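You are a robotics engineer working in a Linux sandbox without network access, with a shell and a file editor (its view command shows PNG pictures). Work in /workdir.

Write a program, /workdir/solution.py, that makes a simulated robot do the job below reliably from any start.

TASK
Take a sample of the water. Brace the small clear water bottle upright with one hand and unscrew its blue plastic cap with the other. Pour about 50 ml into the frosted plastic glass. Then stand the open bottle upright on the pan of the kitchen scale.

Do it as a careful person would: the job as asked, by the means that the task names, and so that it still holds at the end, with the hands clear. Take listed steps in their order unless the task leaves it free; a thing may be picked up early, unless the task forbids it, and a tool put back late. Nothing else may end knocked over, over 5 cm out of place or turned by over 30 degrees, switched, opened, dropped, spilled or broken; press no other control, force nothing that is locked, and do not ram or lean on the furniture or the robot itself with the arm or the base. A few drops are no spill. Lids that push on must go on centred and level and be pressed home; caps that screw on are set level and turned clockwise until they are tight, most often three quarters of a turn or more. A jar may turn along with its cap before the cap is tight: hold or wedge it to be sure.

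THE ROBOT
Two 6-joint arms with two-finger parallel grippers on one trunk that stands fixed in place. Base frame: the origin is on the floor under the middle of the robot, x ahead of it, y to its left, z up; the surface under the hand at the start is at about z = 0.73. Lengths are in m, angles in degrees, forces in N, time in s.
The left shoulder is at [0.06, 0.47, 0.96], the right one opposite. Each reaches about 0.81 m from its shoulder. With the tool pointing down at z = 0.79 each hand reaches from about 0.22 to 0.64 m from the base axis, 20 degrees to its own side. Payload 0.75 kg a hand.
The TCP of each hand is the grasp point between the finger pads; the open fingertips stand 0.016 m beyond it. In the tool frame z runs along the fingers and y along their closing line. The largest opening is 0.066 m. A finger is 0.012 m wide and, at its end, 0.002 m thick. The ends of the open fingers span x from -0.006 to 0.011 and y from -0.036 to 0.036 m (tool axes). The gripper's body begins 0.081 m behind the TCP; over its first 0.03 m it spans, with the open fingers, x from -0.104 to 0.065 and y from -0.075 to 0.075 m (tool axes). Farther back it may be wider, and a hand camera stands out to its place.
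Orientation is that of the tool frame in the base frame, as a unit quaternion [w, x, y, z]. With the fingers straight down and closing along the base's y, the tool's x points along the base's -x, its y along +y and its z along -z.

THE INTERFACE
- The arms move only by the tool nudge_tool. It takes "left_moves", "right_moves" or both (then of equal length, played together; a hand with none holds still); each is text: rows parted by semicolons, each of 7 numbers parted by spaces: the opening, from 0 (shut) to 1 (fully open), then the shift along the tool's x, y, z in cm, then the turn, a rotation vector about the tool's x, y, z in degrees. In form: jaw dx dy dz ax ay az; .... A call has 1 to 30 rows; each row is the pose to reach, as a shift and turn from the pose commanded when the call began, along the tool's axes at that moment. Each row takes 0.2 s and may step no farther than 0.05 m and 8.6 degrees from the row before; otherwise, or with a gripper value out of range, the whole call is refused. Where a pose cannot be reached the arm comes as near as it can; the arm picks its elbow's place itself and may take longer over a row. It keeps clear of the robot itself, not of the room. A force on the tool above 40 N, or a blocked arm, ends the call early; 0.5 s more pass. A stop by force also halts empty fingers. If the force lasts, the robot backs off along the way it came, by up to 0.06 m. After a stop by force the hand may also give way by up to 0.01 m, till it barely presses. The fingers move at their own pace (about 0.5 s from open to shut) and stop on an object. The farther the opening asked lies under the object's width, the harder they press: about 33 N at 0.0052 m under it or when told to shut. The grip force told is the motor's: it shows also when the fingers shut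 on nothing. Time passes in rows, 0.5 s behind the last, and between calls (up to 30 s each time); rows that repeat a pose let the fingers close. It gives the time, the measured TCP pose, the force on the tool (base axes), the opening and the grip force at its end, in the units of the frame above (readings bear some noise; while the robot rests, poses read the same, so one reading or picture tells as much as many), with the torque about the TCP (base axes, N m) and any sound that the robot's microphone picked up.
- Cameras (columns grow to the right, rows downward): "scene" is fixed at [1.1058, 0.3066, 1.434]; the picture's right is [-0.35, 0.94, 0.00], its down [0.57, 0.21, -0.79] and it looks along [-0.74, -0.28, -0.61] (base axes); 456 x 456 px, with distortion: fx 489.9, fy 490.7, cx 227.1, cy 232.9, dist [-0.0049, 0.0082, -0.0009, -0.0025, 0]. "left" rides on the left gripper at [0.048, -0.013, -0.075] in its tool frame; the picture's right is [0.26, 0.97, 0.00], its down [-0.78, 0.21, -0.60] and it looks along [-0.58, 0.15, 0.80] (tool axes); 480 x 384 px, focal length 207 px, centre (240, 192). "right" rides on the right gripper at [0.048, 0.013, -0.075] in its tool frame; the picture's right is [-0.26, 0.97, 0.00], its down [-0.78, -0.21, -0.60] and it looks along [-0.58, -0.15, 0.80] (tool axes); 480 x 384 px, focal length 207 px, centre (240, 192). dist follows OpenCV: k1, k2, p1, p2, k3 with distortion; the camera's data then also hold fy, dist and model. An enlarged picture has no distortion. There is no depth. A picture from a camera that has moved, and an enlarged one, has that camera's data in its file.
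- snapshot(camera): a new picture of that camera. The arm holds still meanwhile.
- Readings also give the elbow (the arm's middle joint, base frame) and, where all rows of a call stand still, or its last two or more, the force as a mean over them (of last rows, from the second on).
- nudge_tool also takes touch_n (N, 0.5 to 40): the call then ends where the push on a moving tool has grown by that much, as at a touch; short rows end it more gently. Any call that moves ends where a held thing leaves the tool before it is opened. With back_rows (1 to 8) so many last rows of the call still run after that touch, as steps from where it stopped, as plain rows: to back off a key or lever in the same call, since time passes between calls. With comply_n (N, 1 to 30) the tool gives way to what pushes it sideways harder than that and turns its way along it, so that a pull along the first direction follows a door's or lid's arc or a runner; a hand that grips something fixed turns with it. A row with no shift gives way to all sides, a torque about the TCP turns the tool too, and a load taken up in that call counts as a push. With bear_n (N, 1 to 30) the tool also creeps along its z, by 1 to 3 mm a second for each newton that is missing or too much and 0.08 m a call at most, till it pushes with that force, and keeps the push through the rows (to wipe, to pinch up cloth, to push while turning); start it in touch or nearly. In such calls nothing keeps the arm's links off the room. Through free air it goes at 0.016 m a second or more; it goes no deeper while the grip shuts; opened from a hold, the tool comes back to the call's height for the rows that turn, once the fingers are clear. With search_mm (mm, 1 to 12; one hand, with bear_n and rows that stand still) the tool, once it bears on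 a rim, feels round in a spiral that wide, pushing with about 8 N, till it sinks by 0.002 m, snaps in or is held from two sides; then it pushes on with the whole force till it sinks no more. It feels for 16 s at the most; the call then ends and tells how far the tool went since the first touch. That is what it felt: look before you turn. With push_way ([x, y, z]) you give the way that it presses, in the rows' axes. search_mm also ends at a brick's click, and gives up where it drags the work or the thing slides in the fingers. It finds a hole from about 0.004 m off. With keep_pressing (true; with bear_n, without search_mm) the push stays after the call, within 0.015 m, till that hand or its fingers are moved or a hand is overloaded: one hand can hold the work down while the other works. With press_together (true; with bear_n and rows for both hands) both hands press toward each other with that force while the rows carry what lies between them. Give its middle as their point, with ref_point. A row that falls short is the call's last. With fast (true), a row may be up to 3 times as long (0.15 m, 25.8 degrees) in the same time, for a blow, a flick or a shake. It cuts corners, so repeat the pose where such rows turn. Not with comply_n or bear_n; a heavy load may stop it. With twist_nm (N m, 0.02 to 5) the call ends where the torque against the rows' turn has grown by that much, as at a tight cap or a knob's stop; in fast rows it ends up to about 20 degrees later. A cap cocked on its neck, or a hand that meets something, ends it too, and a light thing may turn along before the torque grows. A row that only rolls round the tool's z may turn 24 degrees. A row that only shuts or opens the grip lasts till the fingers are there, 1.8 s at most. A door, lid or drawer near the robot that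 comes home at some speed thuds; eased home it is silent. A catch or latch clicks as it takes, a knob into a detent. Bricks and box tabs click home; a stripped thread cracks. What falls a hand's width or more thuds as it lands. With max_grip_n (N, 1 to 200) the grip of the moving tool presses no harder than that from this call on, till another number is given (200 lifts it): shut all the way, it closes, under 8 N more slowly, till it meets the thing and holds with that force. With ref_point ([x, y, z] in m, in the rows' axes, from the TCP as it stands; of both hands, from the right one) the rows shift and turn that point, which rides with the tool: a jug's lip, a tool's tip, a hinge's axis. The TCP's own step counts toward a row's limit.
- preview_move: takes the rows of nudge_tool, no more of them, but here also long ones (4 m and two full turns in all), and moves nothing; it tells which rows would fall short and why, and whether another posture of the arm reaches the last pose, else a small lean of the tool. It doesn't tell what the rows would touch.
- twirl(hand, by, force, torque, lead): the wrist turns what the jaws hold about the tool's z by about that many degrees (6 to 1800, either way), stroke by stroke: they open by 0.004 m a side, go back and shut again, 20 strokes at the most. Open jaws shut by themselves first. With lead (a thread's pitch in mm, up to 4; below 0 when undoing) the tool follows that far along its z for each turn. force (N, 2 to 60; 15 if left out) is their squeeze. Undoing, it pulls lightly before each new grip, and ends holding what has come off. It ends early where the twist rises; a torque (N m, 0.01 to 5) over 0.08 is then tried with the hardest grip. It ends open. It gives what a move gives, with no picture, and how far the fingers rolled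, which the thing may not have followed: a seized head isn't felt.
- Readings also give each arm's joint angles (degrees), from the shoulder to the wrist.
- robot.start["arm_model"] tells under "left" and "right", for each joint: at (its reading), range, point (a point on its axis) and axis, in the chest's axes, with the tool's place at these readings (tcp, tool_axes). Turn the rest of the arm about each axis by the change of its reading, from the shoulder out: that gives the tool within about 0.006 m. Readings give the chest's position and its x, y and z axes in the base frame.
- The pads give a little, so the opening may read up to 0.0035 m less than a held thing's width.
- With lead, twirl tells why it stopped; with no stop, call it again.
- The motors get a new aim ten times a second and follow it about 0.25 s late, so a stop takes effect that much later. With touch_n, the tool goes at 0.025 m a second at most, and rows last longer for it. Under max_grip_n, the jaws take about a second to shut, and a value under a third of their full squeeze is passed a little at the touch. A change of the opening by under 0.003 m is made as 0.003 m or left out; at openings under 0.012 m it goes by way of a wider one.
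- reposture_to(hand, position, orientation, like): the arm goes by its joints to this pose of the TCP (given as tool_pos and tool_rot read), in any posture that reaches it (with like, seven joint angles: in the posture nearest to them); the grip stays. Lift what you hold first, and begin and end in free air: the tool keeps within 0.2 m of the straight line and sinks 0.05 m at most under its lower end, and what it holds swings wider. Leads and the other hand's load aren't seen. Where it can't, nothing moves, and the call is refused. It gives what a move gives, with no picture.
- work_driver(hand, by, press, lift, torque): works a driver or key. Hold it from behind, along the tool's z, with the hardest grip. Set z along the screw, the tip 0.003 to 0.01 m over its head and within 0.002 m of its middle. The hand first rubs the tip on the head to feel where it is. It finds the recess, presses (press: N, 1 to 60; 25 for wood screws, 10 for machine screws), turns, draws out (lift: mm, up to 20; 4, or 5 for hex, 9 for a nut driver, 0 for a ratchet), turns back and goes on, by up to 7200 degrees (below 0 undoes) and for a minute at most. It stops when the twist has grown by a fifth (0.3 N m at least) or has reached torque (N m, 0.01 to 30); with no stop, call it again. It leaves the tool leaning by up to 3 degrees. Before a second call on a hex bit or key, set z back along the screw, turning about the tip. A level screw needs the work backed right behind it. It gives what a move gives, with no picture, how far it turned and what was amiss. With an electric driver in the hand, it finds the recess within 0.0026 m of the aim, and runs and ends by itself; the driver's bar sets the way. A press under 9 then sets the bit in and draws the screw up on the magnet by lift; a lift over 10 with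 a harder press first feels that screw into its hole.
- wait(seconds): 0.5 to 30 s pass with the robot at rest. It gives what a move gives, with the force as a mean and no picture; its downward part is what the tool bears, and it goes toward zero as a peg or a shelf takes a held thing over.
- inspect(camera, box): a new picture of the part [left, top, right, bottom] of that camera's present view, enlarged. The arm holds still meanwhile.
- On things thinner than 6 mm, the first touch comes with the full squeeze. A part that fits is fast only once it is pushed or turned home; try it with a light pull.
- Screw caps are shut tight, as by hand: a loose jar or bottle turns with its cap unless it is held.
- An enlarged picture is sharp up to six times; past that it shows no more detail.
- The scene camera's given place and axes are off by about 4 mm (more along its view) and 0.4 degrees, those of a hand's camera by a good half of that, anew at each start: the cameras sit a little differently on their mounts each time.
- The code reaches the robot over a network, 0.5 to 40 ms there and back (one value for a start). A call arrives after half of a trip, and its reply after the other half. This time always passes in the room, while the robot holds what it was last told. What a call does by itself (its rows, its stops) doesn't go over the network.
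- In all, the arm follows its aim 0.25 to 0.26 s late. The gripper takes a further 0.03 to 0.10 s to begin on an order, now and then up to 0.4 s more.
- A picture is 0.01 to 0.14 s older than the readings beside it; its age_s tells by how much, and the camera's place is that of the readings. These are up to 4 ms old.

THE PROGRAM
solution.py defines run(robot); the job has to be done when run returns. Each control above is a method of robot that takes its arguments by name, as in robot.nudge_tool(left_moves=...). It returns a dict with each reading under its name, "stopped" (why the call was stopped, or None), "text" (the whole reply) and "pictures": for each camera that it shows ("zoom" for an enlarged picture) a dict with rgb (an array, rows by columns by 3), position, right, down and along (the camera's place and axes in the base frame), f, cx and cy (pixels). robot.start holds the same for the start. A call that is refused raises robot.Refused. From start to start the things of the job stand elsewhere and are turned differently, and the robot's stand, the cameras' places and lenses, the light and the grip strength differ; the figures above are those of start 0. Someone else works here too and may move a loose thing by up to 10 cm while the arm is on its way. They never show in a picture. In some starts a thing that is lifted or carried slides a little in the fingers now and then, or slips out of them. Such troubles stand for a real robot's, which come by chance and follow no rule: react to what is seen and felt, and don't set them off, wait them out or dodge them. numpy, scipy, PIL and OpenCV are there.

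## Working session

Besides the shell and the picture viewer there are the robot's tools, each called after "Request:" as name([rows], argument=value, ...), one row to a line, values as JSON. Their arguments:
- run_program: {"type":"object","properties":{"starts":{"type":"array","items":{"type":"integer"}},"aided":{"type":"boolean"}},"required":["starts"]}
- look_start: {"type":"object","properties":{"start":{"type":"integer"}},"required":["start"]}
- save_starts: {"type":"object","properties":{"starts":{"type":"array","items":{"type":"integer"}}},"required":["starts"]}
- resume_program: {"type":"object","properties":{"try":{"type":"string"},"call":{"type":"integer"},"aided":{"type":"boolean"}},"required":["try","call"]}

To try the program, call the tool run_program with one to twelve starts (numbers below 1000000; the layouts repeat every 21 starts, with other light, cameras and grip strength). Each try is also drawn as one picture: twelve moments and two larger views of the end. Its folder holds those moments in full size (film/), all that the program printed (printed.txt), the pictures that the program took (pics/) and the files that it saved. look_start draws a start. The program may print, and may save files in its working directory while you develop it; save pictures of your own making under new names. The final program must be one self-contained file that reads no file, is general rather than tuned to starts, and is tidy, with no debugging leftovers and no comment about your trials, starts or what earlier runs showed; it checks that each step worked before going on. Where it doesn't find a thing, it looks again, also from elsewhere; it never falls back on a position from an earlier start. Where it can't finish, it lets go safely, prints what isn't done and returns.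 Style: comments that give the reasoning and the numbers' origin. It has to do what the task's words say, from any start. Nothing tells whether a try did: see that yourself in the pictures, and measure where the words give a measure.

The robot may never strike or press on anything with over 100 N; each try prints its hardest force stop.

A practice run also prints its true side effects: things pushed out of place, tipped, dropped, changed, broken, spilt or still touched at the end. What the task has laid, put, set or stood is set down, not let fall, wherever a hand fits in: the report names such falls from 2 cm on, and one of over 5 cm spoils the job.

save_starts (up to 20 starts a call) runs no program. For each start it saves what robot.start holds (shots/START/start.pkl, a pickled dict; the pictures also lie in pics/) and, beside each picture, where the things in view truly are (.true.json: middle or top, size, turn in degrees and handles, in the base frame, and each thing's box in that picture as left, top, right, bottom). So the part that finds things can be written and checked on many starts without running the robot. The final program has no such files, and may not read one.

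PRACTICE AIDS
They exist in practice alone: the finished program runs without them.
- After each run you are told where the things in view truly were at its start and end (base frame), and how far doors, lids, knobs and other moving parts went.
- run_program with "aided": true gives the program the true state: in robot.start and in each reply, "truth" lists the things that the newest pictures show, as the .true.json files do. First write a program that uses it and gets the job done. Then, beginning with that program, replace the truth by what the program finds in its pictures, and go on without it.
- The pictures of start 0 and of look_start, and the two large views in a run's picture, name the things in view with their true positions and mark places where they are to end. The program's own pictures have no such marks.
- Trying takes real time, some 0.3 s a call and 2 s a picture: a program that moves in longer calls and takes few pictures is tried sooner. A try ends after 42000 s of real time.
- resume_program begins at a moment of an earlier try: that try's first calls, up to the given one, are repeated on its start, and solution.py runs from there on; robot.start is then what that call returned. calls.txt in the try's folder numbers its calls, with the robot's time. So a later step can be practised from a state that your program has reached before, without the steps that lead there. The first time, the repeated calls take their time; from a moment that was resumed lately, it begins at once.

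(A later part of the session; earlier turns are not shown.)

```bash
cd /workdir && awk '/>> move_bottle/{f=1} />> grip_bottle/{f=0} f' runs/060_start504/log.txt | cut -c1-210 | head -90; echo; echo ==509;  awk '/>> move_bottle/{f=1} />> grip_bottle/{f=0} f' runs/060_start509/log.txt | cut -c1-210 | grep -n -B6 -A8 "left the tool" | head -50
```

```text
#50 t=59.7 >> move_bottle [ 0.395 -0.1    0.918]
#50 t=59.7 >> take_cap 85 0 25
#51 t=63.0   r.glide at [ 477. -165. 1012.] off [ 0.1 -1.3 -5.7] dq [-0.2  0.5  0.2  0.3  0.2  0.2] sag [ 0.2 -1.2 -0.4 -0.2 -0.1 -0.1] gap 0.0659 F [-21.4, -15.4, -9.2] q [35. 30. 56.  3. 89.  0.]
#52 t=63.9   r.move at [ 478. -163. 1016.] off [ 1.4  0.9 -3.3] dq [ 0.1  0.5 -0.2 -0.4 -0.1 -0.1] sag [ 0.  -1.6 -0.2  0.1 -0.  -0. ] gap 0.0659 F [9.8, 6.7, -0.4] q [35. 30. 56.  2. 89. -0.]
#52 t=63.9   r.settle at [ 478. -163. 1016.] off [ 1.4  0.9 -3.3] dq [ 0.1  0.5 -0.2 -0.4 -0.1 -0.1] sag [ 0.  -1.6 -0.2  0.1 -0.  -0. ] gap 0.0659 F [9.8, 6.7, -0.4] q [35. 30. 56.  2. 89. -0.]
#53 t=64.0 sight right cap True  miss 1.0 err [nan nan nan]
#54 t=65.8   r.move at [ 476. -164.  964.] off [-0.3  0.2 -1.4] dq [-0.  -0.1  0.5  0.2 -0.5 -0.1] sag [ 0.1 -1.5 -0.6 -0.   0.4 -0. ] gap 0.0659 F [7.9, 5.5, 6.5] q [35. 29. 67.  3. 78. -0.]
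#54 t=65.8   r.settle at [ 476. -164.  964.] off [-0.3  0.2 -1.4] dq [-0.  -0.1  0.5  0.2 -0.5 -0.1] sag [ 0.1 -1.5 -0.6 -0.   0.4 -0. ] gap 0.0659 F [7.9, 5.5, 6.5] q [35. 29. 67.  3. 78. -0.]
#55 t=65.9 sight right cap True  miss 1.4 err [nan nan nan]
#56 t=67.5   r.move at [ 476. -165.  933.] off [ 0.5 -0.5  3.2] dq [-0.1 -0.1 -0.4  0.   0.5  0.1] sag [ 0.1 -1.4 -0.3 -0.  -0.  -0.1] gap 0.0659 F [4.6, 3.4, 6.6] q [35. 30. 72.  3. 72.  0.]
#60 t=71.2   r.settle at [ 475. -164.  930.] off [-0.2 -0.4  0.7] dq [-0.   0.1 -0.3 -0.   0.4 -0.3] sag [ 0.1 -1.4 -0.2  0.1 -0.4  0.1] gap 0.0659 F [-4.5, -4.1, -5.9] q [35. 30. 72.  3. 72. -0.]
#61 t=71.3 sight right cap True  miss 0.7 err [nan nan nan]
#62 t=72.2   r.move at [ 475. -163.  928.] off [ 0.4  0.7 -2.2] dq [-0.   0.2  0.1  0.2 -0.4 -0.1] sag [ 0.1 -1.5 -0.3 -0.1 -0.1  0.2] gap 0.0659 F [18.9, 13.7, 1.6] q [35. 30. 72.  3. 71. -0.]
#65 t=74.9   r.settle at [ 475. -164.  930.] off [ 0.3 -0.1  0.8] dq [-0.  -0.  -0.1 -0.   0.1 -0.6] sag [ 0.1 -1.7 -0.1 -0.  -0.1  0.3] gap 0.0659 F [16.4, 13.2, -0.4] q [35. 30. 72.  3. 71. -1.]
#66 t=78.1   r.grip at [ 474. -165.  930.] off [-1. -1.  0.] dq [-0.  -0.1  0.2 -0.1  0.1 -0.4] sag [ 0.1 -1.7 -0.1 -0.  -0.1  0.3] gap 0.0296 F [8.2, 6.2, -0.8] q [35. 30. 72.  2. 71. -0.]
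#66 t=78.1 << take_cap True bottle None None None @ None
#67 t=79.4   r.move at [ 473. -166.  937.] off [-1.5 -1.7 -5.9] dq [ 0.   0.4  0.5 -0.3  0.   0.4] sag [ 0.  -2.  -0.5  0.2 -0.1 -0. ] gap 0.0296 F [-5.2, -2.9, -11.3] q [35. 30. 71.  2. 73.  0.]
   TEXT 68 ['stopped in row 2 (right hand): the held thing left the tool; the commanded pose is now the measured one']
   RAISE settle the right arm stopped: stopped in row 2 (right hand): the held thing left the tool; the commanded pose is now the measured one
#69 t=81.7   r.swing at [ 473. -163.  946.] off [-0.9  0.3  0.7] dq [-0.  -0.  -0.1  0.3  0.3 -0.1] sag [ 0.  -2.  -0.5  0.2 -0.1 -0. ] gap 0.0 F [-0.6, -1.3, -3.9] q [35. 29. 70.  3. 74. -0.]
#70 t=83.6   r.release at [ 474. -162.  947.] off [0.3 1.2 1. ] dq [-0.  -0.1 -0.1  0.3 -0.2 -0.1] sag [ 0.  -2.  -0.5  0.2 -0.1 -0. ] gap 0.0659 F [2.3, 0.7, -3.3] q [35. 29. 70.  3. 73. -0.]
#71 t=85.4   r.move at [ 474. -163. 1008.] off [-0.5 -0.1  2.8] dq [ 0.  -0.4  0.2  0.  -0.2  0. ] sag [ 0.  -1.6 -0.6  0.2  0.  -0. ] gap 0.0659 F [-2.6, -1.4, -9.9] q [35. 28. 61.  3. 84. -0.]
   RAISE move_bottle the right arm stopped: stopped in row 2 (right hand): the held thing left the tool; the commanded pose is now the measured one
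#72 t=88.8   r.glide at [ 354. -417. 1058.] off [-2.   0.6  7.5] dq [ 0.2 -1.2 -0.3 -0.   0.3  0.1] sag [-0.1 -0.7 -0.4  0.2 -0.2 -0.1] gap 0.0659 F [14.5, 3.4, 6.5] q [  9. -13. 105.   3.  85.   0.]
#72 t=88.8 >> locate cap (<<run_path>.Arm object at 0x7f13a91ba490>,)
#73 t=89.0 sight scene cap True  miss 0.5 err [nan nan nan]
#73 t=89.0 << locate None bottle None None None @ None
#73 t=89.0 >> locate glass (<<run_path>.Arm object at 0x7f13a91ba490>,)
#74 t=89.1 sight scene glass True  miss 0.3 err [nan nan nan]
#74 t=89.1 << locate None bottle None None None @ None
#74 t=89.2 >> work_spot
#74 t=89.3 << work_spot [ 0.395 -0.1    0.918] bottle None None None @ None
#74 t=89.3 >> move_bottle [ 0.395 -0.1    0.918]
#74 t=89.3 >> take_cap 90 0 25
#75 t=92.8   r.glide at [ 474. -166. 1012.] off [ 1.2 -0.8 -5.9] dq [-0.2  0.8 -0.2  0.   0.2  0.1] sag [-0.  -1.3 -0.2  0.2 -0.4 -0.1] gap 0.0659 F [-22.6, -16.5, -9.2] q [35. 33. 51.  3. 95.  0.]
#76 t=93.7   r.move at [ 473. -165. 1015.] off [ 1.   0.2 -4.2] dq [-0.1  0.5 -0.   0.  -0.1 -0. ] sag [ 0.  -1.7 -0.2  0.2 -0.3 -0.1] gap 0.0659 F [9.1, 5.6, -2.9] q [35. 33. 51.  3. 95. -0.]
#76 t=93.7   r.settle at [ 473. -165. 1015.] off [ 1.   0.2 -4.2] dq [-0.1  0.5 -0.   0.  -0.1 -0. ] sag [ 0.  -1.7 -0.2  0.2 -0.3 -0.1] gap 0.0659 F [9.1, 5.6, -2.9] q [35. 33. 51.  3. 95. -0.]
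#77 t=93.9 sight right cap True  miss 0.6 err [nan nan nan]
#78 t=95.6   r.move at [ 472. -164.  967.] off [-0.1  1.4  1.5] dq [ 0.2 -0.1 -0.  -0.1 -0.2 -0.1] sag [-0.1 -1.6 -0.2  0.2 -0.1 -0.1] gap 0.0659 F [21.3, 14.9, 4.6] q [35. 32. 61.  2. 85. -0.]
#78 t=95.6   r.settle at [ 472. -164.  967.] off [-0.1  1.4  1.5] dq [ 0.2 -0.1 -0.  -0.1 -0.2 -0.1] sag [-0.1 -1.6 -0.2  0.2 -0.1 -0.1] gap 0.0659 F [21.3, 14.9, 4.6] q [35. 32. 61.  2. 85. -0.]
#79 t=95.7 sight right cap True  miss 0.2 err [nan nan nan]
#80 t=97.1   r.move at [ 473. -165.  932.] off [ 0.8 -0.5  2.7] dq [-0.2 -0.4  0.2  0.1 -0.3 -0.3] sag [ 0.  -1.2 -0.4  0.   0.1  0.1] gap 0.0659 F [4.7, 4.2, 6.4] q [35. 33. 67.  3. 78. -0.]
#81 t=98.1   r.settle at [ 472. -165.  929.] off [ 0.1 -0.1 -0.1] dq [-0.  -0.   0.   0.1 -0.1 -0. ] sag [ 0.1 -1.2 -0.4 -0.   0.2  0.1] gap 0.0659 F [-14.3, -10.8, -2.4] q [35. 33. 67.  3. 79.  0.]
#82 t=98.3 sight right cap True  miss 0.5 err [nan nan nan]
#83 t=99.2   r.move at [ 472. -165.  929.] off [-0.2  0.3 -0.7] dq [ 0.1  0.   0.1 -0.2 -0.1  0.1] sag [-0.  -1.2 -0.5  0.2  0.2  0. ] gap 0.0659 F [-16.9, -12.7, -3.8] q [35. 33. 67.  2. 78.  0.]
#83 t=99.2   r.settle at [ 472. -165.  929.] off [-0.2  0.3 -0.7] dq [ 0.1  0.   0.1 -0.2 -0.1  0.1] sag [-0.  -1.2 -0.5  0.2  0.2  0. ] gap 0.0659 F [-16.9, -12.7, -3.8] q [35. 33. 67.  2. 78.  0.]
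#84 t=102.3   r.grip at [ 472. -165.  929.] off [-0.2  0.3 -0.7] dq [ 0.2  0.4 -0.5 -0.3  0.5  0.2] sag [-0.  -1.2 -0.5  0.2  0.2  0. ] gap 0.0296 F [-10.0, -6.9, 0.5] q [35. 33. 66.  2. 79.  0.]
#84 t=102.3 << take_cap True bottle None None None @ None
#85 t=103.6   r.move at [ 471. -166.  934.] off [-1.6 -0.8 -8.3] dq [-0.1  0.7  0.4  0.2  0.  -0. ] sag [ 0.  -1.8 -0.8 -0.   0.2  0. ] gap 0.0296 F [-4.3, -3.1, -12.2] q [35. 33. 65.  3. 81.  0.]
   TEXT 87 ['stopped in row 2 (right hand): the held thing left the tool; the commanded pose is now the measured one']
   RAISE settle the right arm stopped: stopped in row 2 (right hand): the held thing left the tool; the commanded pose is now the measured one
#88 t=107.3   r.swing at [ 474. -162.  950.] off [1.  1.4 0.5] dq [ 0.   0.  -0.2  0.1 -0.3  0.1] sag [ 0.  -2.3 -0.5  0.2 -0.2 -0.1] gap 0.0 F [21.6, 15.4, 2.7] q [35. 32. 65.  3. 80.  0.]
#89 t=109.2   r.release at [ 474. -161.  950.] off [0.7 1.9 1. ] dq [ 0.  -0.1 -0.   0.3 -0.5  0.1] sag [ 0.  -2.3 -0.5  0.2 -0.2 -0.1] gap 0.0659 F [10.7, 7.9, -0.3] q [35. 31. 65.  4. 80.  0.]
#90 t=111.0   r.move at [ 473. -163. 1019.] off [0.1 0.3 9.5] dq [ 0.  -0.9 -0.3  0.1 -0.1 -0. ] sag [ 0.  -1.6 -0.3  0.2 -0.2 -0.1] gap 0.0659 F [-20.9, -15.2, -9.7] q [35. 30. 54.  3. 91.  0.]
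   RAISE move_bottle the right arm stopped: stopped in row 2 (right hand): the held thing left the tool; the commanded pose is now the measured one
#91 t=114.5   r.glide at [ 355. -418. 1055.] off [-0.8 -0.2  4.7] dq [-0.1 -1.1  0.2  0.1 -0.5 -0.1] sag [ 0.1 -0.7 -0.4  0.1  0.2 -0.1] gap 0.0659 F [14.3, 3.0, 6.8] q [  8. -13. 105.   3.  85.  -0.]
#91 t=114.5 >> locate cap (<<run_path>.Arm object at 0x7f13a91ba490>,)
#92 t=114.7 sight scene cap True  miss 0.4 err [nan nan nan]
#92 t=114.7 << locate None bottle None None None @ None
#92 t=114.7 >> locate glass (<<run_path>.Arm object at 0x7f13a91ba490>,)
#93 t=114.9 sight scene glass True  miss 0.3 err [nan nan nan]
#93 t=114.9 << locate None bottle None None None @ None
#93 t=115.0 >> work_spot
#93 t=115.1 << work_spot [ 0.395 -0.1    0.918] bottle None None None @ None
#93 t=115.1 >> move_bottle [ 0.395 -0.1    0.918]
#93 t=115.1 >> take_cap 85 0 25
#94 t=118.4   r.glide at [ 479. -167. 1013.] off [-0.1  0.1 -5.6] dq [ 0.1  0.6 -0.  -0.1  0.2  0.1] sag [ 0.  -1.2 -0.4  0.2  0.1 -0.1] gap 0.0659 F [-20.3, -15.0, -9.4] q [35. 29. 57.  2. 88.  0.]
#95 t=119.3   r.move at [ 478. -166. 1016.] off [-0.7  1.9 -3.5] dq [ 0.1  0.5 -0.1  0.3  0.1  0.1] sag [ 0.  -1.6 -0.3 -0.1  0.  -0.1] gap 0.0659 F [9.7, 6.8, 0.1] q [35. 29. 57.  3. 88.  0.]
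#95 t=119.3   r.settle at [ 478. -166. 1016.] off [-0.7  1.9 -3.5] dq [ 0.1  0.5 -0.1  0.3  0.1  0.1] sag [ 0.  -1.6 -0.3 -0.1  0.  -0.1] gap 0.0659 F [9.7, 6.8, 0.1] q [35. 29. 57.  3. 88.  0.]
#96 t=119.5 sight right cap True  miss 0.5 err [nan nan nan]
#97 t=121.2   r.move at [ 479. -168.  970.] off [ 0.7 -0.1  4.8] dq [ 0.1 -0.2 -0.5 -0.3  0.4 -0. ] sag [ 0.  -1.4  0.1  0.2 -0.3 -0.1] gap 0.0659 F [5.4, 2.9, 7.6] q [35. 28. 67.  2. 78.  0.]
#98 t=122.2   r.settle at [ 477. -167.  966.] off [-1.1  0.7  0.9] dq [-0.  -0.2  0.1  0.4  0.  -0.1] sag [ 0.  -1.3 -0.  -0.1 -0.3 -0.1] gap 0.0659 F [3.3, 2.8, 7.4] q [35. 28. 67.  3. 77. -0.]
#99 t=122.3 sight right cap True  miss 0.2 err [nan nan nan]
#100 t=123.6   r.move at [ 478. -168.  928.] off [-0.1 -0.2 -1. ] dq [ 0.1  0.   0.2 -0.2 -0.2 -0. ] sag [ 0.  -1.3 -0.2  0.  -0.1 -0. ] gap 0.0659 F [2.7, 2.3, 6.1] q [35. 30. 72.  2. 71.  0.]
#100 t=123.6   r.settle at [ 478. -168.  928.] off [-0.1 -0.2 -1. ] dq [ 0.1  0.   0.2 -0.2 -0.2 -0. ] sag [ 0.  -1.3 -0.2  0.  -0.1 -0. ] gap 0.0659 F [2.7, 2.3, 6.1] q [35. 30. 72.  2. 71.  0.]
#101 t=123.7 sight right cap True  miss 0.6 err [nan nan nan]
#102 t=124.6   r.move at [ 477. -167.  928.] off [-0.9  0.8 -1.2] dq [ 0.1 -0.   0.3  0.2 -0.3 -0.1] sag [ 0.  -1.3 -0.4 -0.1  0.1  0. ] gap 0.0659 F [-16.2, -10.6, -2.5] q [35. 30. 72.  3. 71. -0.]
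#105 t=127.4   r.settle at [ 477. -167.  929.] off [-0.8  0.4 -0.5] dq [ 0.1  0.2 -0.3  0.   0.4  0.2] sag [ 0.  -1.4 -0.2  0.  -0.1  0.1] gap 0.0659 F [-17.9, -12.1, -3.7] q [35. 30. 72.  3. 72.  0.]
#106 t=130.7   r.grip at [ 478. -167.  929.] off [-0.6  0.6 -0.5] dq [ 0.1  0.3 -0.4  0.   0.5  0.2] sag [ 0.  -1.4 -0.2  0.  -0.1  0.1] gap 0.0296 F [-8.5, -5.7, -0.6] q [35. 30. 72.  3. 72.  0.]
#106 t=130.7 << take_cap True bottle None None None @ None
#107 t=132.1   r.move at [ 476. -168.  934.] off [-1.7  0.1 -7.6] dq [0.1 0.7 0.2 0.1 0.  0. ] sag [ 0.  -2.  -0.4  0.  -0.1  0.1] gap 0.0293 F [9.3, 6.3, -7.2] q [35. 30. 71.  3. 73.  0.]
#109 t=133.9   r.settle at [ 478. -168.  941.] off [-0.3 -0.1 -1.5] dq [ 0.1  0.2 -0.1 -0.3  0.2  0. ] sag [ 0.  -2.5 -0.4  0.2 -0.1  0. ] gap 0.0293 F [-1.7, -1.1, -12.9] q [35. 30. 70.  2. 74.  0.]
#110 t=136.4   r.move at [ 394. -100.  944.] off [-0.8  0.9  2.2] dq [ 0.  -0.3 -0.   0.3 -0.  -0.2] sag [ 0.  -2.3 -0.4 -0.  -0.1  0.2] gap 0.0293 F [14.4, 14.5, -3.5] q [47. 25. 77.  3. 71. -0.]
#110 t=136.4   r.settle at [ 394. -100.  944.] off [-0.8  0.9  2.2] dq [ 0.  -0.3 -0.   0.3 -0.  -0.2] sag [ 0.  -2.3 -0.4 -0.  -0.1  0.2] gap 0.0293 F [14.4, 14.5, -3.5] q [47. 25. 77.  3. 71. -0.]
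#111 t=138.2   r.move at [ 394. -100.  930.] off [-0.3  0.9  6.5] dq [-0.  -0.8  0.1  0.3 -0.1 -0.2] sag [ 0.  -2.3 -0.4 -0.  -0.1  0.2] gap 0.0293 F [4.2, 2.9, 3.0] q [47. 26. 79.  3. 68. -0.]
#111 t=138.2   r.sink at [ 394. -100.  930.] off [-0.3  0.9  6.5] dq [-0.  -0.8  0.1  0.3 -0.1 -0.2] sag [ 0.  -2.3 -0.4 -0.  -0.1  0.2] gap 0.0293 F [4.2, 2.9, 3.0] q [47. 26. 79.  3. 68. -0.]
#112 t=139.9   r.release at [ 394. -100.  928.] off [-0.2  0.8  5. ] dq [ 0.  -0.8  0.4  0.1 -0.5 -0.1] sag [ 0.  -2.3 -0.4 -0.  -0.1  0.2] gap 0.0659 F [7.4, 5.3, 5.1] q [47. 26. 79.  3. 67. -0.]
#113 t=141.7   r.move at [ 392. -101.  990.] off [-1.9 -0.3  6.9] dq [ 0.1 -0.9  0.2  0.1  0.1  0.3] sag [ 0.  -1.6 -0.5 -0.  -0.2 -0.1] gap 0.0659 F [-2.5, -3.4, -9.3] q [47. 24. 71.  3. 78.  0.]
#114 t=141.9 sight right cap True  miss 0.0 err [nan nan nan]
#114 t=141.9 << move_bottle None bottle None None None @ None

==509
13-#69 t=67.4   r.move at [ 521. -166.  935.] off [ 0.9 -0.2  5.7] dq [ 0.1 -0.2 -0.7 -0.4  0.8  0.5] sag [ 0.  -1.5  0.   0.  -0.5  0. ] gap 0.0659 F [-12.9, -8.2, -0.9] q [34. 30. 72.  0. 62.  0.]
14-#72 t=70.2   r.settle at [ 520. -165.  930.] off [-0.2  0.5  0.1] dq [ 0.1  0.2 -0.4 -0.1  0.5  0. ] sag [ 0.  -1.3 -0.3  0.1 -0.4 -0. ] gap 0.0659 F [-14.2, -11.5, -0.8] q [34. 31. 72.  1. 61. -0.]
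15-#73 t=73.5   r.grip at [ 521. -163.  930.] off [0.7 2.  0.3] dq [ 0.1  0.2 -0.4  0.2  0.   0.1] sag [ 0.  -1.3 -0.3  0.1 -0.4 -0. ] gap 0.0295 F [-14.2, -9.2, -0.1] q [34. 31. 72.  1. 61. -0.]
16-#73 t=73.5 << take_cap True bottle None None None @ None
17-#74 t=74.9   r.move at [ 517. -166.  931.] off [ -3.   -0.3 -11.6] dq [ 0.1  0.7  0.8  0.1 -0.4 -0.3] sag [ 0.  -1.9 -0.9  0.  -0.1  0.2] gap 0.0295 F [-0.4, -0.1, -10.5] q [34. 30. 72.  1. 63. -1.]
18-#76 t=76.8   r.settle at [ 520. -164.  942.] off [-0.1  0.8 -0. ] dq [ 0.1  0.   0.  -0.1 -0.1  0.1] sag [ 0.  -2.2 -0.9  0.   0.   0. ] gap 0.0295 F [6.2, 4.0, -9.5] q [34. 30. 71.  1. 63. -0.]
19:   TEXT 77 ['stopped in row 7 (right hand): the held thing left the tool; the commanded pose is now the measured one']
20:   RAISE move the right arm stopped: stopped in row 7 (right hand): the held thing left the tool; the commanded pose is now the measured one
21-#78 t=80.0   r.swing at [ 450. -127.  952.] off [-0.4  0.1  0.3] dq [ 0.  -0.1  0.  -0.   0.   0. ] sag [ 0.  -2.2 -0.9  0.   0.   0. ] gap 0.0 F [2.2, 3.1, -4.4] q [41. 22. 82.  1. 59. -2.]
22-#79 t=82.0   r.release at [ 450. -127.  954.] off [0.  0.8 1.7] dq [ 0.  -0.1 -0.2  0.1  0.1  0. ] sag [ 0.  -2.2 -0.9  0.   0.   0. ] gap 0.0657 F [0.3, -0.1, -6.5] q [41. 22. 82.  1. 59. -2.]
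23-#80 t=83.8   r.move at [ 450. -126. 1021.] off [0.2 1.  8.7] dq [ 0.1 -0.5 -0.8 -0.   0.5  0.2] sag [ 0.  -1.9 -0.3  0.  -0.4  0. ] gap 0.0657 F [1.4, -0.1, -9.4] q [41. 20. 72.  1. 70. -2.]
24:   RAISE move_bottle the right arm stopped: stopped in row 7 (right hand): the held thing left the tool; the commanded pose is now the measured one
25-#81 t=86.7   r.glide at [ 356. -418. 1056.] off [ 0.2 -0.6  5.9] dq [-0.  -1.  -0.2 -0.2 -0.3  0.1] sag [ 0.1 -1.1 -0.1  0.1 -0.1 -0. ] gap 0.0657 F [13.5, 2.7, 3.9] q [ 10. -13. 105.   1.  85.   0.]
26-#81 t=86.7 >> locate cap (<<run_path>.Arm object at 0x7fa4a824e490>,)
27-#82 t=86.9 sight scene cap True  miss 0.4 err [nan nan nan]
28-#82 t=86.9 << locate None bottle None None None @ None
29-#82 t=86.9 >> locate glass (<<run_path>.Arm object at 0x7fa4a824e490>,)
30-#83 t=87.1 sight scene glass True  miss 0.6 err [nan nan nan]
31-#83 t=87.1 << locate None bottle None None None @ None
32-#83 t=87.2 >> work_spot
```

```bash
cd /workdir && bash dev/build.sh && python -m py_compile solution.py && cp solution.py dev/final_candidate4.py && cp -r src dev/src_final4 && cat src/b_see.py src/d_cal.py | grep -n '#\|"""' | cut -c1-170; grep -n "open(\|pickle\|DEV\|truth\|imwrite" solution.py; python -m pyflakes solution.py 2>&1 | head; wc -l solution.py
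```

```text
1:# ---------------------------------------------------------------------------------- seeing
3:DARK = np.log(50)  # in log green: the robot is darker than this, the table is lighter even in shade
7:    """A picture as a pinhole camera sees it, with that camera's place and axes."""
19:        # As the robot reports them; Calibration.correct puts the true ones beside them.
31:        """The line of sight through a pixel, scaled to a depth of 1."""
39:        """Log colour, in which shade and exposure only add a constant."""
44:    """The image at a 2-D array of pixel positions; a pixel's middle lies at a half."""
50:    """Indices of the highest separate maxima of a map."""
57:    """The outline of an upright cylinder that is seen along sight, as offsets from its middle.
60:    """
61:    spread = np.degrees(np.arccos(min(1.0, radius / max(np.hypot(*sight[:2]), 1e-6))))  # of the visible wall
62:    back = 360 - spread if -sight[2] > height / 2 else -spread  # round the far rim if the top shows
70:    """Shift a known closed outline in space till it lies on the picture's edges.
74:    """
78:    for reach in (0.35, 0.2, 0.12):  # in half widths of the outline, as the fit closes in
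84:        normals *= np.sign(np.sum(normals * (pixels - pixels.mean(axis=0))))  # outward
87:        width = int(round(max(0.07 * radius, 1.4) / step))  # of a blurred edge, in steps
106:    """How much each pixel is of the cap's sky blue, from 0 to 0.7.
111:    """
118:    """Rough places of cap-sized patches of the cap's colour, the bluest first."""
125:            # The cap shows about 7 cm2, which tells a patch's distance roughly. From high above,
126:            # or from below, where the bottle hides half of it, its level tells that better.
135:        """A change of colour, weighted by how much it leads out of the cap's blue."""
142:    # A blue block has much the same outline, but its green lies less than half way from red to blue.
148:    """The label's middle, and a score up to 2: the share of its outline, and of its top that bounds teal.
151:    """
163:    """Where the upright bottle's label is, within half of middle and at that height; or None."""
172:    """The middle of the open bottle's mouth, within 25 mm of a guess, and a score up to 1.
177:    """
180:    grain /= np.abs(grain) + 0.03  # faint edges count fully, the camera's noise does not
191:        # The bottle's ribs score up to 0.3 and the mouth 0.35 to 0.7, so each cm from the guess costs 0.08.
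200:    """Rough places of thin bright rings of the rim's size, the clearest first.
204:    """
208:    width = 2 * int(max(1.0, 0.003 * pixels_per_m)) + 1  # about 6 mm, three times the rim's
214:    for radius in GLASS_RIM_RADIUS * np.array([0.92, 1.0, 1.08]):  # a hand's height may be off
222:    """The rim's middle, and a score up to 1: how much of it shows, and how much of it stands alone.
225:    """
227:        """Brighter than both sides, or on a glare at least brighter than the darker one."""
235:    # The frosted wall is light from any side, unlike dark things whose glints happen to form a ring.
240:    """For points of a level plane: log colour, warmth (wood 1, grey 0) and whether they show."""
249:    """The pan's middle and a score: a grey oblong amid wood, with display and button at one end.
254:    """
269:        way = heading(yaw)  # from the display toward the pan
272:        # Display (60 x 24 mm) and button (18 mm, 55 mm to its side) lie 87 mm from the middle.
292:SURE = {"cap": 0.6, "glass": 0.65, "scale": 0.5}  # needed at a new place; look-alikes of cap and glass reach 0.58
296:    """Where a close view shows the thing, within half of middle on the table; or None.
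299:    """
305:        # A look-alike of another size comes out at the wrong height. Allowed are 25 mm for a hand
306:        # that is not yet calibrated and 6% for the apparent size.
314:# ---------------------------------------------------------------------------------- calibration
316:# A hand lies up to 3 cm and 7 degrees from where it is read. That comes down to a few constants,
317:# whose usual sizes are: six joint zeros, the tilt (2) and shift (3) of the arm's foot, and the
318:# shift (3) and turn (3) of its camera on the mount. The scene camera has only a shift and a turn.
322:FINGERTIP = np.array([0.007, 0.0337, 0.016])  # the corner of an open finger that the camera sees
326:    """The matrix that turns a sighting's miss into standard deviations."""
332:    """Finds the errors of arms and cameras, and the things' places, from all sightings together.
336:    """
351:        """The turn that corrects a camera's axes, its true place, and how that depends on the errors.
354:        """
373:        """A sighting's miss in standard deviations, and its derivative by the unknowns."""
380:        else:  # a point of the hand itself, which tells of the camera's mount alone
387:        """Bearings are good to about 0.2 degree, and distances, from apparent size, to 1.5%."""
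394:        """From here on the thing stands elsewhere; only its level is known, to 1.5 mm."""
402:        """Take in a sighting. One that misses by five standard deviations means the thing has moved."""
413:        """Sight the open fingers' corners: the bottle leaves them only 2 mm on either side."""
425:                if np.linalg.norm(tip - corner) < 14:  # three times what the mount is usually off
431:        """Gauss-Newton; after the first round, sightings that do not fit lose their weight."""
446:        """How much sightings of these things from this posture would tell, in nats."""
python3.13: No module named pyflakes
1827 solution.py
```

Request:
run_program(starts=[600,601,602,603,604,605,606,607,608,609,610])

```text
start 600: the program ran to its end; ended at 253 s after 290 calls; force stops 0; side effects: none; picture: runs/061_start600/film.png
truly, at the start (base frame, m): still water bottle middle [0.397, -0.067, 0.826], turned 95.0 degrees; frosted plastic glass middle [0.362, 0.029, 0.763], turned -117.0 degrees; kitchen scale pan top [0.61, 0.068, 0.748], turned 0.0 degrees; bottle cap middle [0.397, -0.067, 0.918], turned 95.0 degrees; wooden cube middle [0.555, 0.295, 0.75], turned -78.0 degrees; wooden cube middle [0.485, 0.41, 0.75], turned -49.0 degrees; kitchen scale middle [0.61, 0.05, 0.739], turned 0.0 degrees; plastic spoon middle [0.267, -0.496, 0.785], turned -149.0 degrees; wooden cube middle [0.585, 0.355, 0.75], turned -63.0 degrees
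truly, at the end (base frame, m): still water bottle middle [0.61, 0.064, 0.844], turned 155.0 degrees; frosted plastic glass middle [0.362, 0.029, 0.763], turned -117.0 degrees; kitchen scale pan top [0.61, 0.068, 0.748], turned 0.0 degrees; plastic spoon middle [0.267, -0.496, 0.785], turned -149.0 degrees; large plastic mug middle [0.251, -0.489, 0.773], turned 120.0 degrees; kitchen scale middle [0.61, 0.05, 0.739], turned 0.0 degrees; wooden cube middle [0.555, 0.295, 0.75], turned -78.0 degrees; wooden cube middle [0.68, 0.212, 0.75], turned -82.0 degrees; bottle cap middle [0.386, -0.291, 0.738], turned -124.0 degrees; wooden cube middle [0.585, 0.355, 0.75], turned -63.0 degrees; steel nail middle [0.308, -0.713, 0.835], turned -97.0 degrees; kitchen scale tare button middle [0.665, -0.036, 0.749], slid to -0.0 (shut 0.0, open 0.002); wooden cube middle [0.485, 0.41, 0.75], turned -49.0 degrees; wooden cube middle [0.69, 0.402, 0.75], turned -112.0 degrees; funnel middle [0.85, 0.1, 0.792], turned -70.0 degrees
truly, parts that move: kitchen scale tare button slides from 0 (shut) to 2 (open) mm: -0 at the start, -0 to -0 on the way, -0 at the end; measuring tape hook slides from 0 (shut) to 45 (open) mm: -0 at the start, -0 to -0 on the way, -0 at the end
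poured 50 ml
done

start 601: the program ran to its end; ended at 246 s after 291 calls; force stops 0; side effects: none; picture: runs/061_start601/film.png
truly, at the start (base frame, m): still water bottle middle [0.466, -0.17, 0.826], turned 96.0 degrees; frosted plastic glass middle [0.419, 0.054, 0.763], turned 137.0 degrees; kitchen scale pan top [0.61, 0.068, 0.748], turned 0.0 degrees; bottle cap middle [0.466, -0.17, 0.918], turned 96.0 degrees; plastic spoon middle [0.267, -0.496, 0.785], turned -149.0 degrees; large plastic mug middle [0.251, -0.489, 0.773], turned 120.0 degrees; plastic bowl middle [0.694, -0.474, 0.761], turned -90.0 degrees; kitchen scale tare button middle [0.665, -0.036, 0.749], slid to -0.0 (shut 0.0, open 0.002)
truly, at the end (base frame, m): still water bottle middle [0.606, 0.068, 0.844], turned 135.0 degrees; frosted plastic glass middle [0.419, 0.054, 0.763], turned 137.0 degrees; kitchen scale pan top [0.61, 0.068, 0.748], turned 0.0 degrees; plastic spoon middle [0.267, -0.496, 0.785], turned -149.0 degrees; large plastic mug middle [0.251, -0.489, 0.773], turned 120.0 degrees; kitchen scale middle [0.61, 0.05, 0.739], turned 0.0 degrees; bottle cap middle [0.327, -0.293, 0.738], turned -105.0 degrees; kitchen scale tare button middle [0.665, -0.036, 0.749], slid to -0.0 (shut 0.0, open 0.002); funnel middle [0.85, 0.1, 0.792], turned -70.0 degrees
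truly, parts that move: kitchen scale tare button slides from 0 (shut) to 2 (open) mm: -0 at the start, -0 to -0 on the way, -0 at the end; measuring tape hook slides from 0 (shut) to 45 (open) mm: -0 at the start, -0 to -0 on the way, -0 at the end
poured 52 ml
done

start 602: the program ran to its end; ended at 287 s after 277 calls; force stops 0; side effects: none; picture: runs/061_start602/film.png
truly, at the start (base frame, m): still water bottle middle [0.431, -0.112, 0.826], turned -145.0 degrees; frosted plastic glass middle [0.36, 0.031, 0.763], turned 27.0 degrees; kitchen scale pan top [0.61, 0.068, 0.748], turned 0.0 degrees; bottle cap middle [0.431, -0.112, 0.918], turned -145.0 degrees; kitchen scale middle [0.61, 0.05, 0.739], turned 0.0 degrees; wooden cube middle [0.555, 0.295, 0.75], turned -78.0 degrees; kitchen scale tare button middle [0.665, -0.036, 0.749], slid to -0.0 (shut 0.0, open 0.002); wooden cube middle [0.485, 0.41, 0.75], turned -49.0 degrees
truly, at the end (base frame, m): still water bottle middle [0.615, 0.067, 0.844], turned -79.0 degrees; frosted plastic glass middle [0.36, 0.031, 0.763], turned 27.0 degrees; kitchen scale pan top [0.61, 0.068, 0.748], turned 0.0 degrees; steel nail middle [0.303, -0.757, 0.835], turned -97.0 degrees; steel nail middle [0.308, -0.713, 0.835], turned -97.0 degrees; steel nail middle [0.291, -0.85, 0.835], turned -97.0 degrees; steel nail middle [0.285, -0.897, 0.835], turned -97.0 degrees; polystyrene foam block middle [0.3, -0.802, 0.776], turned -97.0 degrees; kitchen scale middle [0.61, 0.05, 0.739], turned 0.0 degrees; wooden cube middle [0.555, 0.295, 0.75], turned -78.0 degrees; wooden cube middle [0.68, 0.212, 0.75], turned -82.0 degrees; wooden cube middle [0.585, 0.355, 0.75],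 turned -63.0 degrees; kitchen scale tare button middle [0.665, -0.036, 0.749], slid to -0.0 (shut 0.0, open 0.002); wooden cube middle [0.485, 0.41, 0.75], turned -49.0 degrees; measuring tape hook middle [0.461, -0.719, 0.747], slid to -0.0 (shut 0.0, open 0.045); tape lock slider middle [0.469, -0.747, 0.747], slid to 0.0 (shut 0.0, open 0.007)
truly, parts that move: kitchen scale tare button slides from 0 (shut) to 2 (open) mm: -0 at the start, -0 to -0 on the way, -0 at the end; measuring tape hook slides from 0 (shut) to 45 (open) mm: -0 at the start, -0 to -0 on the way, -0 at the end; tape lock slider slides from 0 (shut) to 7 (open) mm: 0 at the start, 0 to 0 on the way, 0 at the end
poured 51 ml
done

start 603: the program ran to its end; ended at 257 s after 281 calls; force stops 0; side effects: none; picture: runs/061_start603/film.png
truly, at the start (base frame, m): still water bottle middle [0.537, -0.165, 0.826], turned -115.0 degrees; frosted plastic glass middle [0.326, 0.076, 0.763], turned 106.0 degrees; kitchen scale pan top [0.61, 0.068, 0.748], turned 0.0 degrees; steel nail middle [0.303, -0.757, 0.835], turned -97.0 degrees; steel nail middle [0.308, -0.713, 0.835], turned -97.0 degrees; steel nail middle [0.295, -0.803, 0.835], turned -97.0 degrees; steel nail middle [0.291, -0.85, 0.835], turned -97.0 degrees; steel nail middle [0.285, -0.897, 0.835], turned -97.0 degrees; polystyrene foam block middle [0.3, -0.802, 0.776], turned -97.0 degrees; tape lock slider middle [0.469, -0.747, 0.747], slid to 0.0 (shut 0.0, open 0.007); plastic spoon middle [0.267, -0.496, 0.785], turned -149.0 degrees; tape measure middle [0.501, -0.728, 0.747], turned -143.0 degrees; large plastic mug middle [0.251, -0.489, 0.773], turned 120.0 degrees; bottle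 cap middle [0.537, -0.165, 0.918], turned -115.0 degrees; wrist strap middle [0.543, -0.8, 0.736]; yellow tape marker middle [0.509, -0.922, 0.73], turned -101.0 degrees
truly, at the end (base frame, m): still water bottle middle [0.612, 0.067, 0.844], turned -56.0 degrees; frosted plastic glass middle [0.326, 0.076, 0.763], turned 106.0 degrees; kitchen scale pan top [0.61, 0.068, 0.748], turned 0.0 degrees; steel nail middle [0.308, -0.713, 0.835], turned -97.0 degrees; steel nail middle [0.303, -0.757, 0.835], turned -97.0 degrees; steel nail middle [0.295, -0.803, 0.835], turned -97.0 degrees; polystyrene foam block middle [0.3, -0.802, 0.776], turned -97.0 degrees; plastic spoon middle [0.267, -0.496, 0.785], turned -149.0 degrees; kitchen scale middle [0.61, 0.05, 0.739], turned 0.0 degrees; wooden cube middle [0.555, 0.295, 0.75], turned -78.0 degrees; large plastic mug middle [0.251, -0.489, 0.773], turned 120.0 degrees; wooden cube middle [0.68, 0.212, 0.75], turned -82.0 degrees; wooden cube middle [0.585, 0.355, 0.75], turned -63.0 degrees; tape lock slider middle [0.469, -0.747, 0.747], slid to 0.0 (shut 0.0, open 0.007); kitchen scale tare button middle [0.665, -0.036, 0.749], slid to -0.0 (shut 0.0, open 0.002); tape measure middle [0.501, -0.728, 0.747], turned -143.0 degrees
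truly, parts that move: tape lock slider slides from 0 (shut) to 7 (open) mm: 0 at the start, 0 to 0 on the way, 0 at the end; kitchen scale tare button slides from 0 (shut) to 2 (open) mm: -0 at the start, -0 to -0 on the way, -0 at the end; measuring tape hook slides from 0 (shut) to 45 (open) mm: -0 at the start, -0 to -0 on the way, -0 at the end
poured 50 ml
done

start 604: the program ran to its end; ended at 211 s after 258 calls; force stops 0; side effects: none; picture: runs/061_start604/film.png
truly, at the start (base frame, m): still water bottle middle [0.356, -0.112, 0.826], turned -3.0 degrees; frosted plastic glass middle [0.365, 0.202, 0.763], turned -58.0 degrees; kitchen scale pan top [0.61, 0.118, 0.748], turned 0.0 degrees; bottle cap middle [0.356, -0.112, 0.918], turned -3.0 degrees; wooden cube middle [0.555, 0.345, 0.75], turned -78.0 degrees; kitchen scale middle [0.61, 0.1, 0.739], turned 0.0 degrees; wooden cube middle [0.485, 0.46, 0.75], turned -49.0 degrees; plastic spoon middle [0.267, -0.446, 0.785], turned -149.0 degrees; wooden cube middle [0.585, 0.405, 0.75], turned -63.0 degrees; wooden cube middle [0.68, 0.262, 0.75], turned -82.0 degrees; large plastic mug middle [0.251, -0.439, 0.773], turned 120.0 degrees; kitchen scale tare button middle [0.665, 0.014, 0.749], slid to -0.0 (shut 0.0, open 0.002)
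truly, at the end (base frame, m): still water bottle middle [0.612, 0.123, 0.844], turned 38.0 degrees; frosted plastic glass middle [0.365, 0.202, 0.763], turned -58.0 degrees; kitchen scale pan top [0.61, 0.118, 0.748], turned 0.0 degrees; plastic spoon middle [0.267, -0.446, 0.785], turned -149.0 degrees; large plastic mug middle [0.251, -0.439, 0.773], turned 120.0 degrees; kitchen scale middle [0.61, 0.1, 0.739], turned 0.0 degrees; wooden cube middle [0.555, 0.345, 0.75], turned -78.0 degrees; steel nail middle [0.308, -0.663, 0.835], turned -97.0 degrees; bottle cap middle [0.41, -0.312, 0.738], turned 132.0 degrees; wooden cube middle [0.68, 0.262, 0.75], turned -82.0 degrees; wooden cube middle [0.585, 0.405, 0.75], turned -63.0 degrees; kitchen scale tare button middle [0.665, 0.014, 0.749], slid to -0.0 (shut 0.0, open 0.002); wooden cube middle [0.485, 0.46, 0.75], turned -49.0 degrees; wooden cube middle [0.69, 0.452, 0.75], turned -112.0 degrees; tape measure middle [0.501, -0.678, 0.747], turned -143.0 degrees; tape lock slider middle [0.469, -0.697, 0.747], slid to 0.0 (shut 0.0, open 0.007)
truly, parts that move: kitchen scale tare button slides from 0 (shut) to 2 (open) mm: -0 at the start, -0 to -0 on the way, -0 at the end; tape lock slider slides from 0 (shut) to 7 (open) mm: 0 at the start, 0 to 0 on the way, 0 at the end; measuring tape hook slides from 0 (shut) to 45 (open) mm: -0 at the start, -0 to -0 on the way, -0 at the end
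poured 51 ml
done

start 605: the program ran to its end; ended at 221 s after 263 calls; force stops 0; side effects: none; picture: runs/061_start605/film.png
truly, at the start (base frame, m): still water bottle middle [0.339, -0.116, 0.826], turned 38.0 degrees; frosted plastic glass middle [0.455, 0.156, 0.763], turned 36.0 degrees; kitchen scale pan top [0.61, 0.068, 0.748], turned 0.0 degrees; bottle cap middle [0.339, -0.116, 0.918], turned 38.0 degrees; plastic spoon middle [0.267, -0.496, 0.785], turned -149.0 degrees; large plastic mug middle [0.251, -0.489, 0.773], turned 120.0 degrees
truly, at the end (base frame, m): still water bottle middle [0.611, 0.065, 0.844], turned 69.0 degrees; frosted plastic glass middle [0.455, 0.156, 0.763], turned 37.0 degrees; plastic spoon middle [0.267, -0.496, 0.785], turned -149.0 degrees; wooden cube middle [0.555, 0.295, 0.75], turned -78.0 degrees; large plastic mug middle [0.251, -0.489, 0.773], turned 120.0 degrees; kitchen scale middle [0.61, 0.05, 0.739], turned 0.0 degrees; bottle cap middle [0.394, -0.312, 0.738], turned 172.0 degrees; steel nail middle [0.308, -0.713, 0.835], turned -97.0 degrees; kitchen scale tare button middle [0.665, -0.036, 0.749], slid to -0.0 (shut 0.0, open 0.002); funnel middle [0.85, 0.1, 0.792], turned -70.0 degrees; sorting tray middle [0.83, 0.31, 0.745], turned -87.0 degrees
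truly, parts that move: kitchen scale tare button slides from 0 (shut) to 2 (open) mm: -0 at the start, -0 to -0 on the way, -0 at the end; measuring tape hook slides from 0 (shut) to 45 (open) mm: -0 at the start, -0 to -0 on the way, -0 at the end
poured 48 ml
done

start 606: the program ran to its end; ended at 206 s after 254 calls; force stops 0; side effects: none; picture: runs/061_start606/film.png
truly, at the start (base frame, m): still water bottle middle [0.317, -0.115, 0.826], turned 33.0 degrees; frosted plastic glass middle [0.395, 0.131, 0.763], turned 151.0 degrees; kitchen scale pan top [0.61, 0.068, 0.748], turned 0.0 degrees; bottle cap middle [0.317, -0.115, 0.918], turned 33.0 degrees
truly, at the end (base frame, m): still water bottle middle [0.608, 0.065, 0.844], turned 72.0 degrees; frosted plastic glass middle [0.395, 0.131, 0.763], turned 151.0 degrees; kitchen scale pan top [0.61, 0.068, 0.748], turned 0.0 degrees; plastic spoon middle [0.267, -0.496, 0.785], turned -149.0 degrees; large plastic mug middle [0.251, -0.49, 0.773], turned 120.0 degrees; wooden cube middle [0.555, 0.295, 0.75], turned -78.0 degrees; kitchen scale middle [0.61, 0.05, 0.739], turned 0.0 degrees; wooden cube middle [0.68, 0.212, 0.75], turned -82.0 degrees; wooden cube middle [0.585, 0.355, 0.75], turned -63.0 degrees; steel nail middle [0.307, -0.714, 0.835], turned -97.0 degrees; bottle cap middle [0.462, -0.255, 0.738], turned 167.0 degrees; kitchen scale tare button middle [0.665, -0.036, 0.749], slid to -0.0 (shut 0.0, open 0.002); wooden cube middle [0.485, 0.41, 0.75], turned -49.0 degrees; funnel middle [0.85, 0.1, 0.792], turned -70.0 degrees
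truly, parts that move: kitchen scale tare button slides from 0 (shut) to 2 (open) mm: -0 at the start, -0 to -0 on the way, -0 at the end; measuring tape hook slides from 0 (shut) to 45 (open) mm: -0 at the start, -0 to -0 on the way, -0 at the end
poured 54 ml
done

start 607: the program ran to its end; ended at 260 s after 298 calls; force stops 0; side effects: none; picture: runs/061_start607/film.png
truly, at the start (base frame, m): still water bottle middle [0.546, -0.194, 0.826], turned 61.0 degrees; frosted plastic glass middle [0.452, -0.067, 0.763], turned 159.0 degrees; kitchen scale pan top [0.61, 0.068, 0.748], turned 0.0 degrees; bottle cap middle [0.546, -0.194, 0.918], turned 61.0 degrees; plastic spoon middle [0.267, -0.496, 0.785], turned -149.0 degrees; kitchen scale middle [0.61, 0.05, 0.739], turned 0.0 degrees; large plastic mug middle [0.251, -0.489, 0.773], turned 120.0 degrees; wooden cube middle [0.555, 0.295, 0.75], turned -78.0 degrees; kitchen scale tare button middle [0.665, -0.036, 0.749], slid to -0.0 (shut 0.0, open 0.002)
truly, at the end (base frame, m): still water bottle middle [0.607, 0.067, 0.844], turned 137.0 degrees; frosted plastic glass middle [0.452, -0.067, 0.763], turned 160.0 degrees; kitchen scale pan top [0.61, 0.068, 0.748], turned 0.0 degrees; plastic spoon middle [0.267, -0.496, 0.785], turned -149.0 degrees; large plastic mug middle [0.251, -0.489, 0.773], turned 120.0 degrees; kitchen scale middle [0.61, 0.05, 0.739], turned 0.0 degrees; wooden cube middle [0.555, 0.295, 0.75], turned -78.0 degrees; wooden cube middle [0.68, 0.212, 0.75], turned -82.0 degrees; bottle cap middle [0.41, -0.315, 0.738], turned -142.0 degrees; wooden cube middle [0.585, 0.355, 0.75], turned -63.0 degrees; steel nail middle [0.308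, -0.713, 0.835], turned -97.0 degrees; kitchen scale tare button middle [0.665, -0.036, 0.749], slid to -0.0 (shut 0.0, open 0.002); funnel middle [0.85, 0.1, 0.792], turned -70.0 degrees
truly, parts that move: kitchen scale tare button slides from 0 (shut) to 2 (open) mm: -0 at the start, -0 to -0 on the way, -0 at the end; measuring tape hook slides from 0 (shut) to 45 (open) mm: -0 at the start, -0 to -0 on the way, -0 at the end
poured 52 ml
done

start 608: the program ran to its end; ended at 265 s after 293 calls; force stops 0; side effects: none; picture: runs/061_start608/film.png
truly, at the start (base frame, m): still water bottle middle [0.458, -0.02, 0.826], turned -60.0 degrees; frosted plastic glass middle [0.462, 0.113, 0.763], turned -155.0 degrees; kitchen scale pan top [0.66, 0.118, 0.748], turned 0.0 degrees; bottle cap middle [0.458, -0.02, 0.918], turned -60.0 degrees; plastic spoon middle [0.317, -0.446, 0.785], turned -149.0 degrees; wooden cube middle [0.605, 0.345, 0.75], turned -78.0 degrees; wooden cube middle [0.535, 0.46, 0.75], turned -49.0 degrees; large plastic mug middle [0.301, -0.439, 0.773], turned 120.0 degrees; wooden cube middle [0.635, 0.405, 0.75], turned -63.0 degrees
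truly, at the end (base frame, m): still water bottle middle [0.66, 0.115, 0.844], turned -25.0 degrees; frosted plastic glass middle [0.462, 0.113, 0.763], turned -155.0 degrees; kitchen scale pan top [0.66, 0.118, 0.748], turned 0.0 degrees; plastic spoon middle [0.317, -0.446, 0.785], turned -149.0 degrees; large plastic mug middle [0.301, -0.439, 0.773], turned 120.0 degrees; kitchen scale middle [0.66, 0.1, 0.739], turned 0.0 degrees; steel nail middle [0.358, -0.663, 0.835], turned -97.0 degrees; wooden cube middle [0.605, 0.345, 0.75], turned -78.0 degrees; wooden cube middle [0.73, 0.262, 0.75], turned -82.0 degrees; bottle cap middle [0.369, -0.27, 0.738], turned 83.0 degrees; steel nail middle [0.353, -0.707, 0.835], turned -97.0 degrees; kitchen scale tare button middle [0.715, 0.014, 0.749], slid to -0.0 (shut 0.0, open 0.002); wooden cube middle [0.635, 0.405, 0.75], turned -63.0 degrees; wooden cube middle [0.535, 0.46, 0.75], turned -49.0 degrees; polystyrene foam block middle [0.35, -0.752, 0.776], turned -97.0 degrees; funnel middle [0.9, 0.15, 0.792], turned -70.0 degrees
truly, parts that move: tape lock slider slides from 0 (shut) to 7 (open) mm: 0 at the start, 0 to 0 on the way, 0 at the end; kitchen scale tare button slides from 0 (shut) to 2 (open) mm: -0 at the start, -0 to -0 on the way, -0 at the end; measuring tape hook slides from 0 (shut) to 45 (open) mm: -0 at the start, -0 to -0 on the way, -0 at the end
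taking the bottle anew: the bottle has slipped
poured 46 ml
done

start 609: the program ran to its end; ended at 260 s after 284 calls; force stops 0; side effects: none; picture: runs/061_start609/film.png
truly, at the start (base frame, m): still water bottle middle [0.479, -0.165, 0.826], turned -103.0 degrees; frosted plastic glass middle [0.501, 0.269, 0.763], turned -34.0 degrees; kitchen scale pan top [0.66, 0.118, 0.748], turned 0.0 degrees; bottle cap middle [0.479, -0.165, 0.918], turned -103.0 degrees; plastic spoon middle [0.317, -0.446, 0.785], turned -149.0 degrees; large plastic mug middle [0.301, -0.439, 0.773], turned 120.0 degrees; kitchen scale middle [0.66, 0.1, 0.739], turned 0.0 degrees; wooden cube middle [0.605, 0.345, 0.75], turned -78.0 degrees
truly, at the end (base frame, m): still water bottle middle [0.665, 0.118, 0.844], turned -41.0 degrees; frosted plastic glass middle [0.501, 0.269, 0.763], turned -34.0 degrees; kitchen scale pan top [0.66, 0.118, 0.748], turned 0.0 degrees; plastic spoon middle [0.317, -0.446, 0.785], turned -149.0 degrees; large plastic mug middle [0.301, -0.439, 0.773], turned 120.0 degrees; kitchen scale middle [0.66, 0.1, 0.739], turned 0.0 degrees; steel nail middle [0.358, -0.663, 0.835], turned -97.0 degrees; wooden cube middle [0.73, 0.262, 0.75], turned -82.0 degrees; bottle cap middle [0.473, -0.29, 0.738], turned 45.0 degrees; kitchen scale tare button middle [0.715, 0.014, 0.749], slid to -0.0 (shut 0.0, open 0.002); steel nail middle [0.353, -0.707, 0.835], turned -97.0 degrees; polystyrene foam block middle [0.35, -0.752, 0.776], turned -97.0 degrees; funnel middle [0.9, 0.15, 0.792], turned -70.0 degrees
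truly, parts that move: tape lock slider slides from 0 (shut) to 7 (open) mm: 0 at the start, 0 to 0 on the way, 0 at the end; kitchen scale tare button slides from 0 (shut) to 2 (open) mm: -0 at the start, -0 to -0 on the way, -0 at the end; measuring tape hook slides from 0 (shut) to 45 (open) mm: -0 at the start, -0 to -0 on the way, -0 at the end
poured 50 ml
done

start 610: the program ran to its end; ended at 260 s after 287 calls; force stops 0; side effects: none; picture: runs/061_start610/film.png
truly, at the start (base frame, m): still water bottle middle [0.576, -0.134, 0.826], turned -165.0 degrees; frosted plastic glass middle [0.492, 0.242, 0.763], turned -125.0 degrees; kitchen scale pan top [0.66, 0.118, 0.748], turned 0.0 degrees; bottle cap middle [0.576, -0.134, 0.918], turned -165.0 degrees; plastic spoon middle [0.317, -0.446, 0.785], turned -149.0 degrees; large plastic mug middle [0.301, -0.439, 0.773], turned 120.0 degrees
truly, at the end (base frame, m): still water bottle middle [0.66, 0.119, 0.844], turned -88.0 degrees; frosted plastic glass middle [0.492, 0.242, 0.763], turned -125.0 degrees; kitchen scale pan top [0.66, 0.118, 0.748], turned 0.0 degrees; plastic spoon middle [0.317, -0.446, 0.785], turned -149.0 degrees; large plastic mug middle [0.301, -0.439, 0.773], turned 120.0 degrees; kitchen scale middle [0.66, 0.1, 0.739], turned 0.0 degrees; steel nail middle [0.358, -0.663, 0.835], turned -97.0 degrees; wooden cube middle [0.605, 0.345, 0.75], turned -78.0 degrees; kitchen scale tare button middle [0.715, 0.014, 0.749], slid to -0.0 (shut 0.0, open 0.002); wooden cube middle [0.73, 0.262, 0.75], turned -82.0 degrees; steel nail middle [0.353, -0.707, 0.835], turned -97.0 degrees; bottle cap middle [0.449, -0.273, 0.738], turned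 -9.0 degrees; wooden cube middle [0.635, 0.405, 0.75], turned -63.0 degrees; wooden cube middle [0.535, 0.46, 0.75], turned -49.0 degrees; polystyrene foam block middle [0.35, -0.752, 0.776], turned -97.0 degrees; funnel middle [0.9, 0.15, 0.792], turned -70.0 degrees
truly, parts that move: kitchen scale tare button slides from 0 (shut) to 2 (open) mm: -0 at the start, -0 to -0 on the way, -0 at the end; measuring tape hook slides from 0 (shut) to 45 (open) mm: -0 at the start, -0 to -0 on the way, -0 at the end
poured 49 ml
done
```

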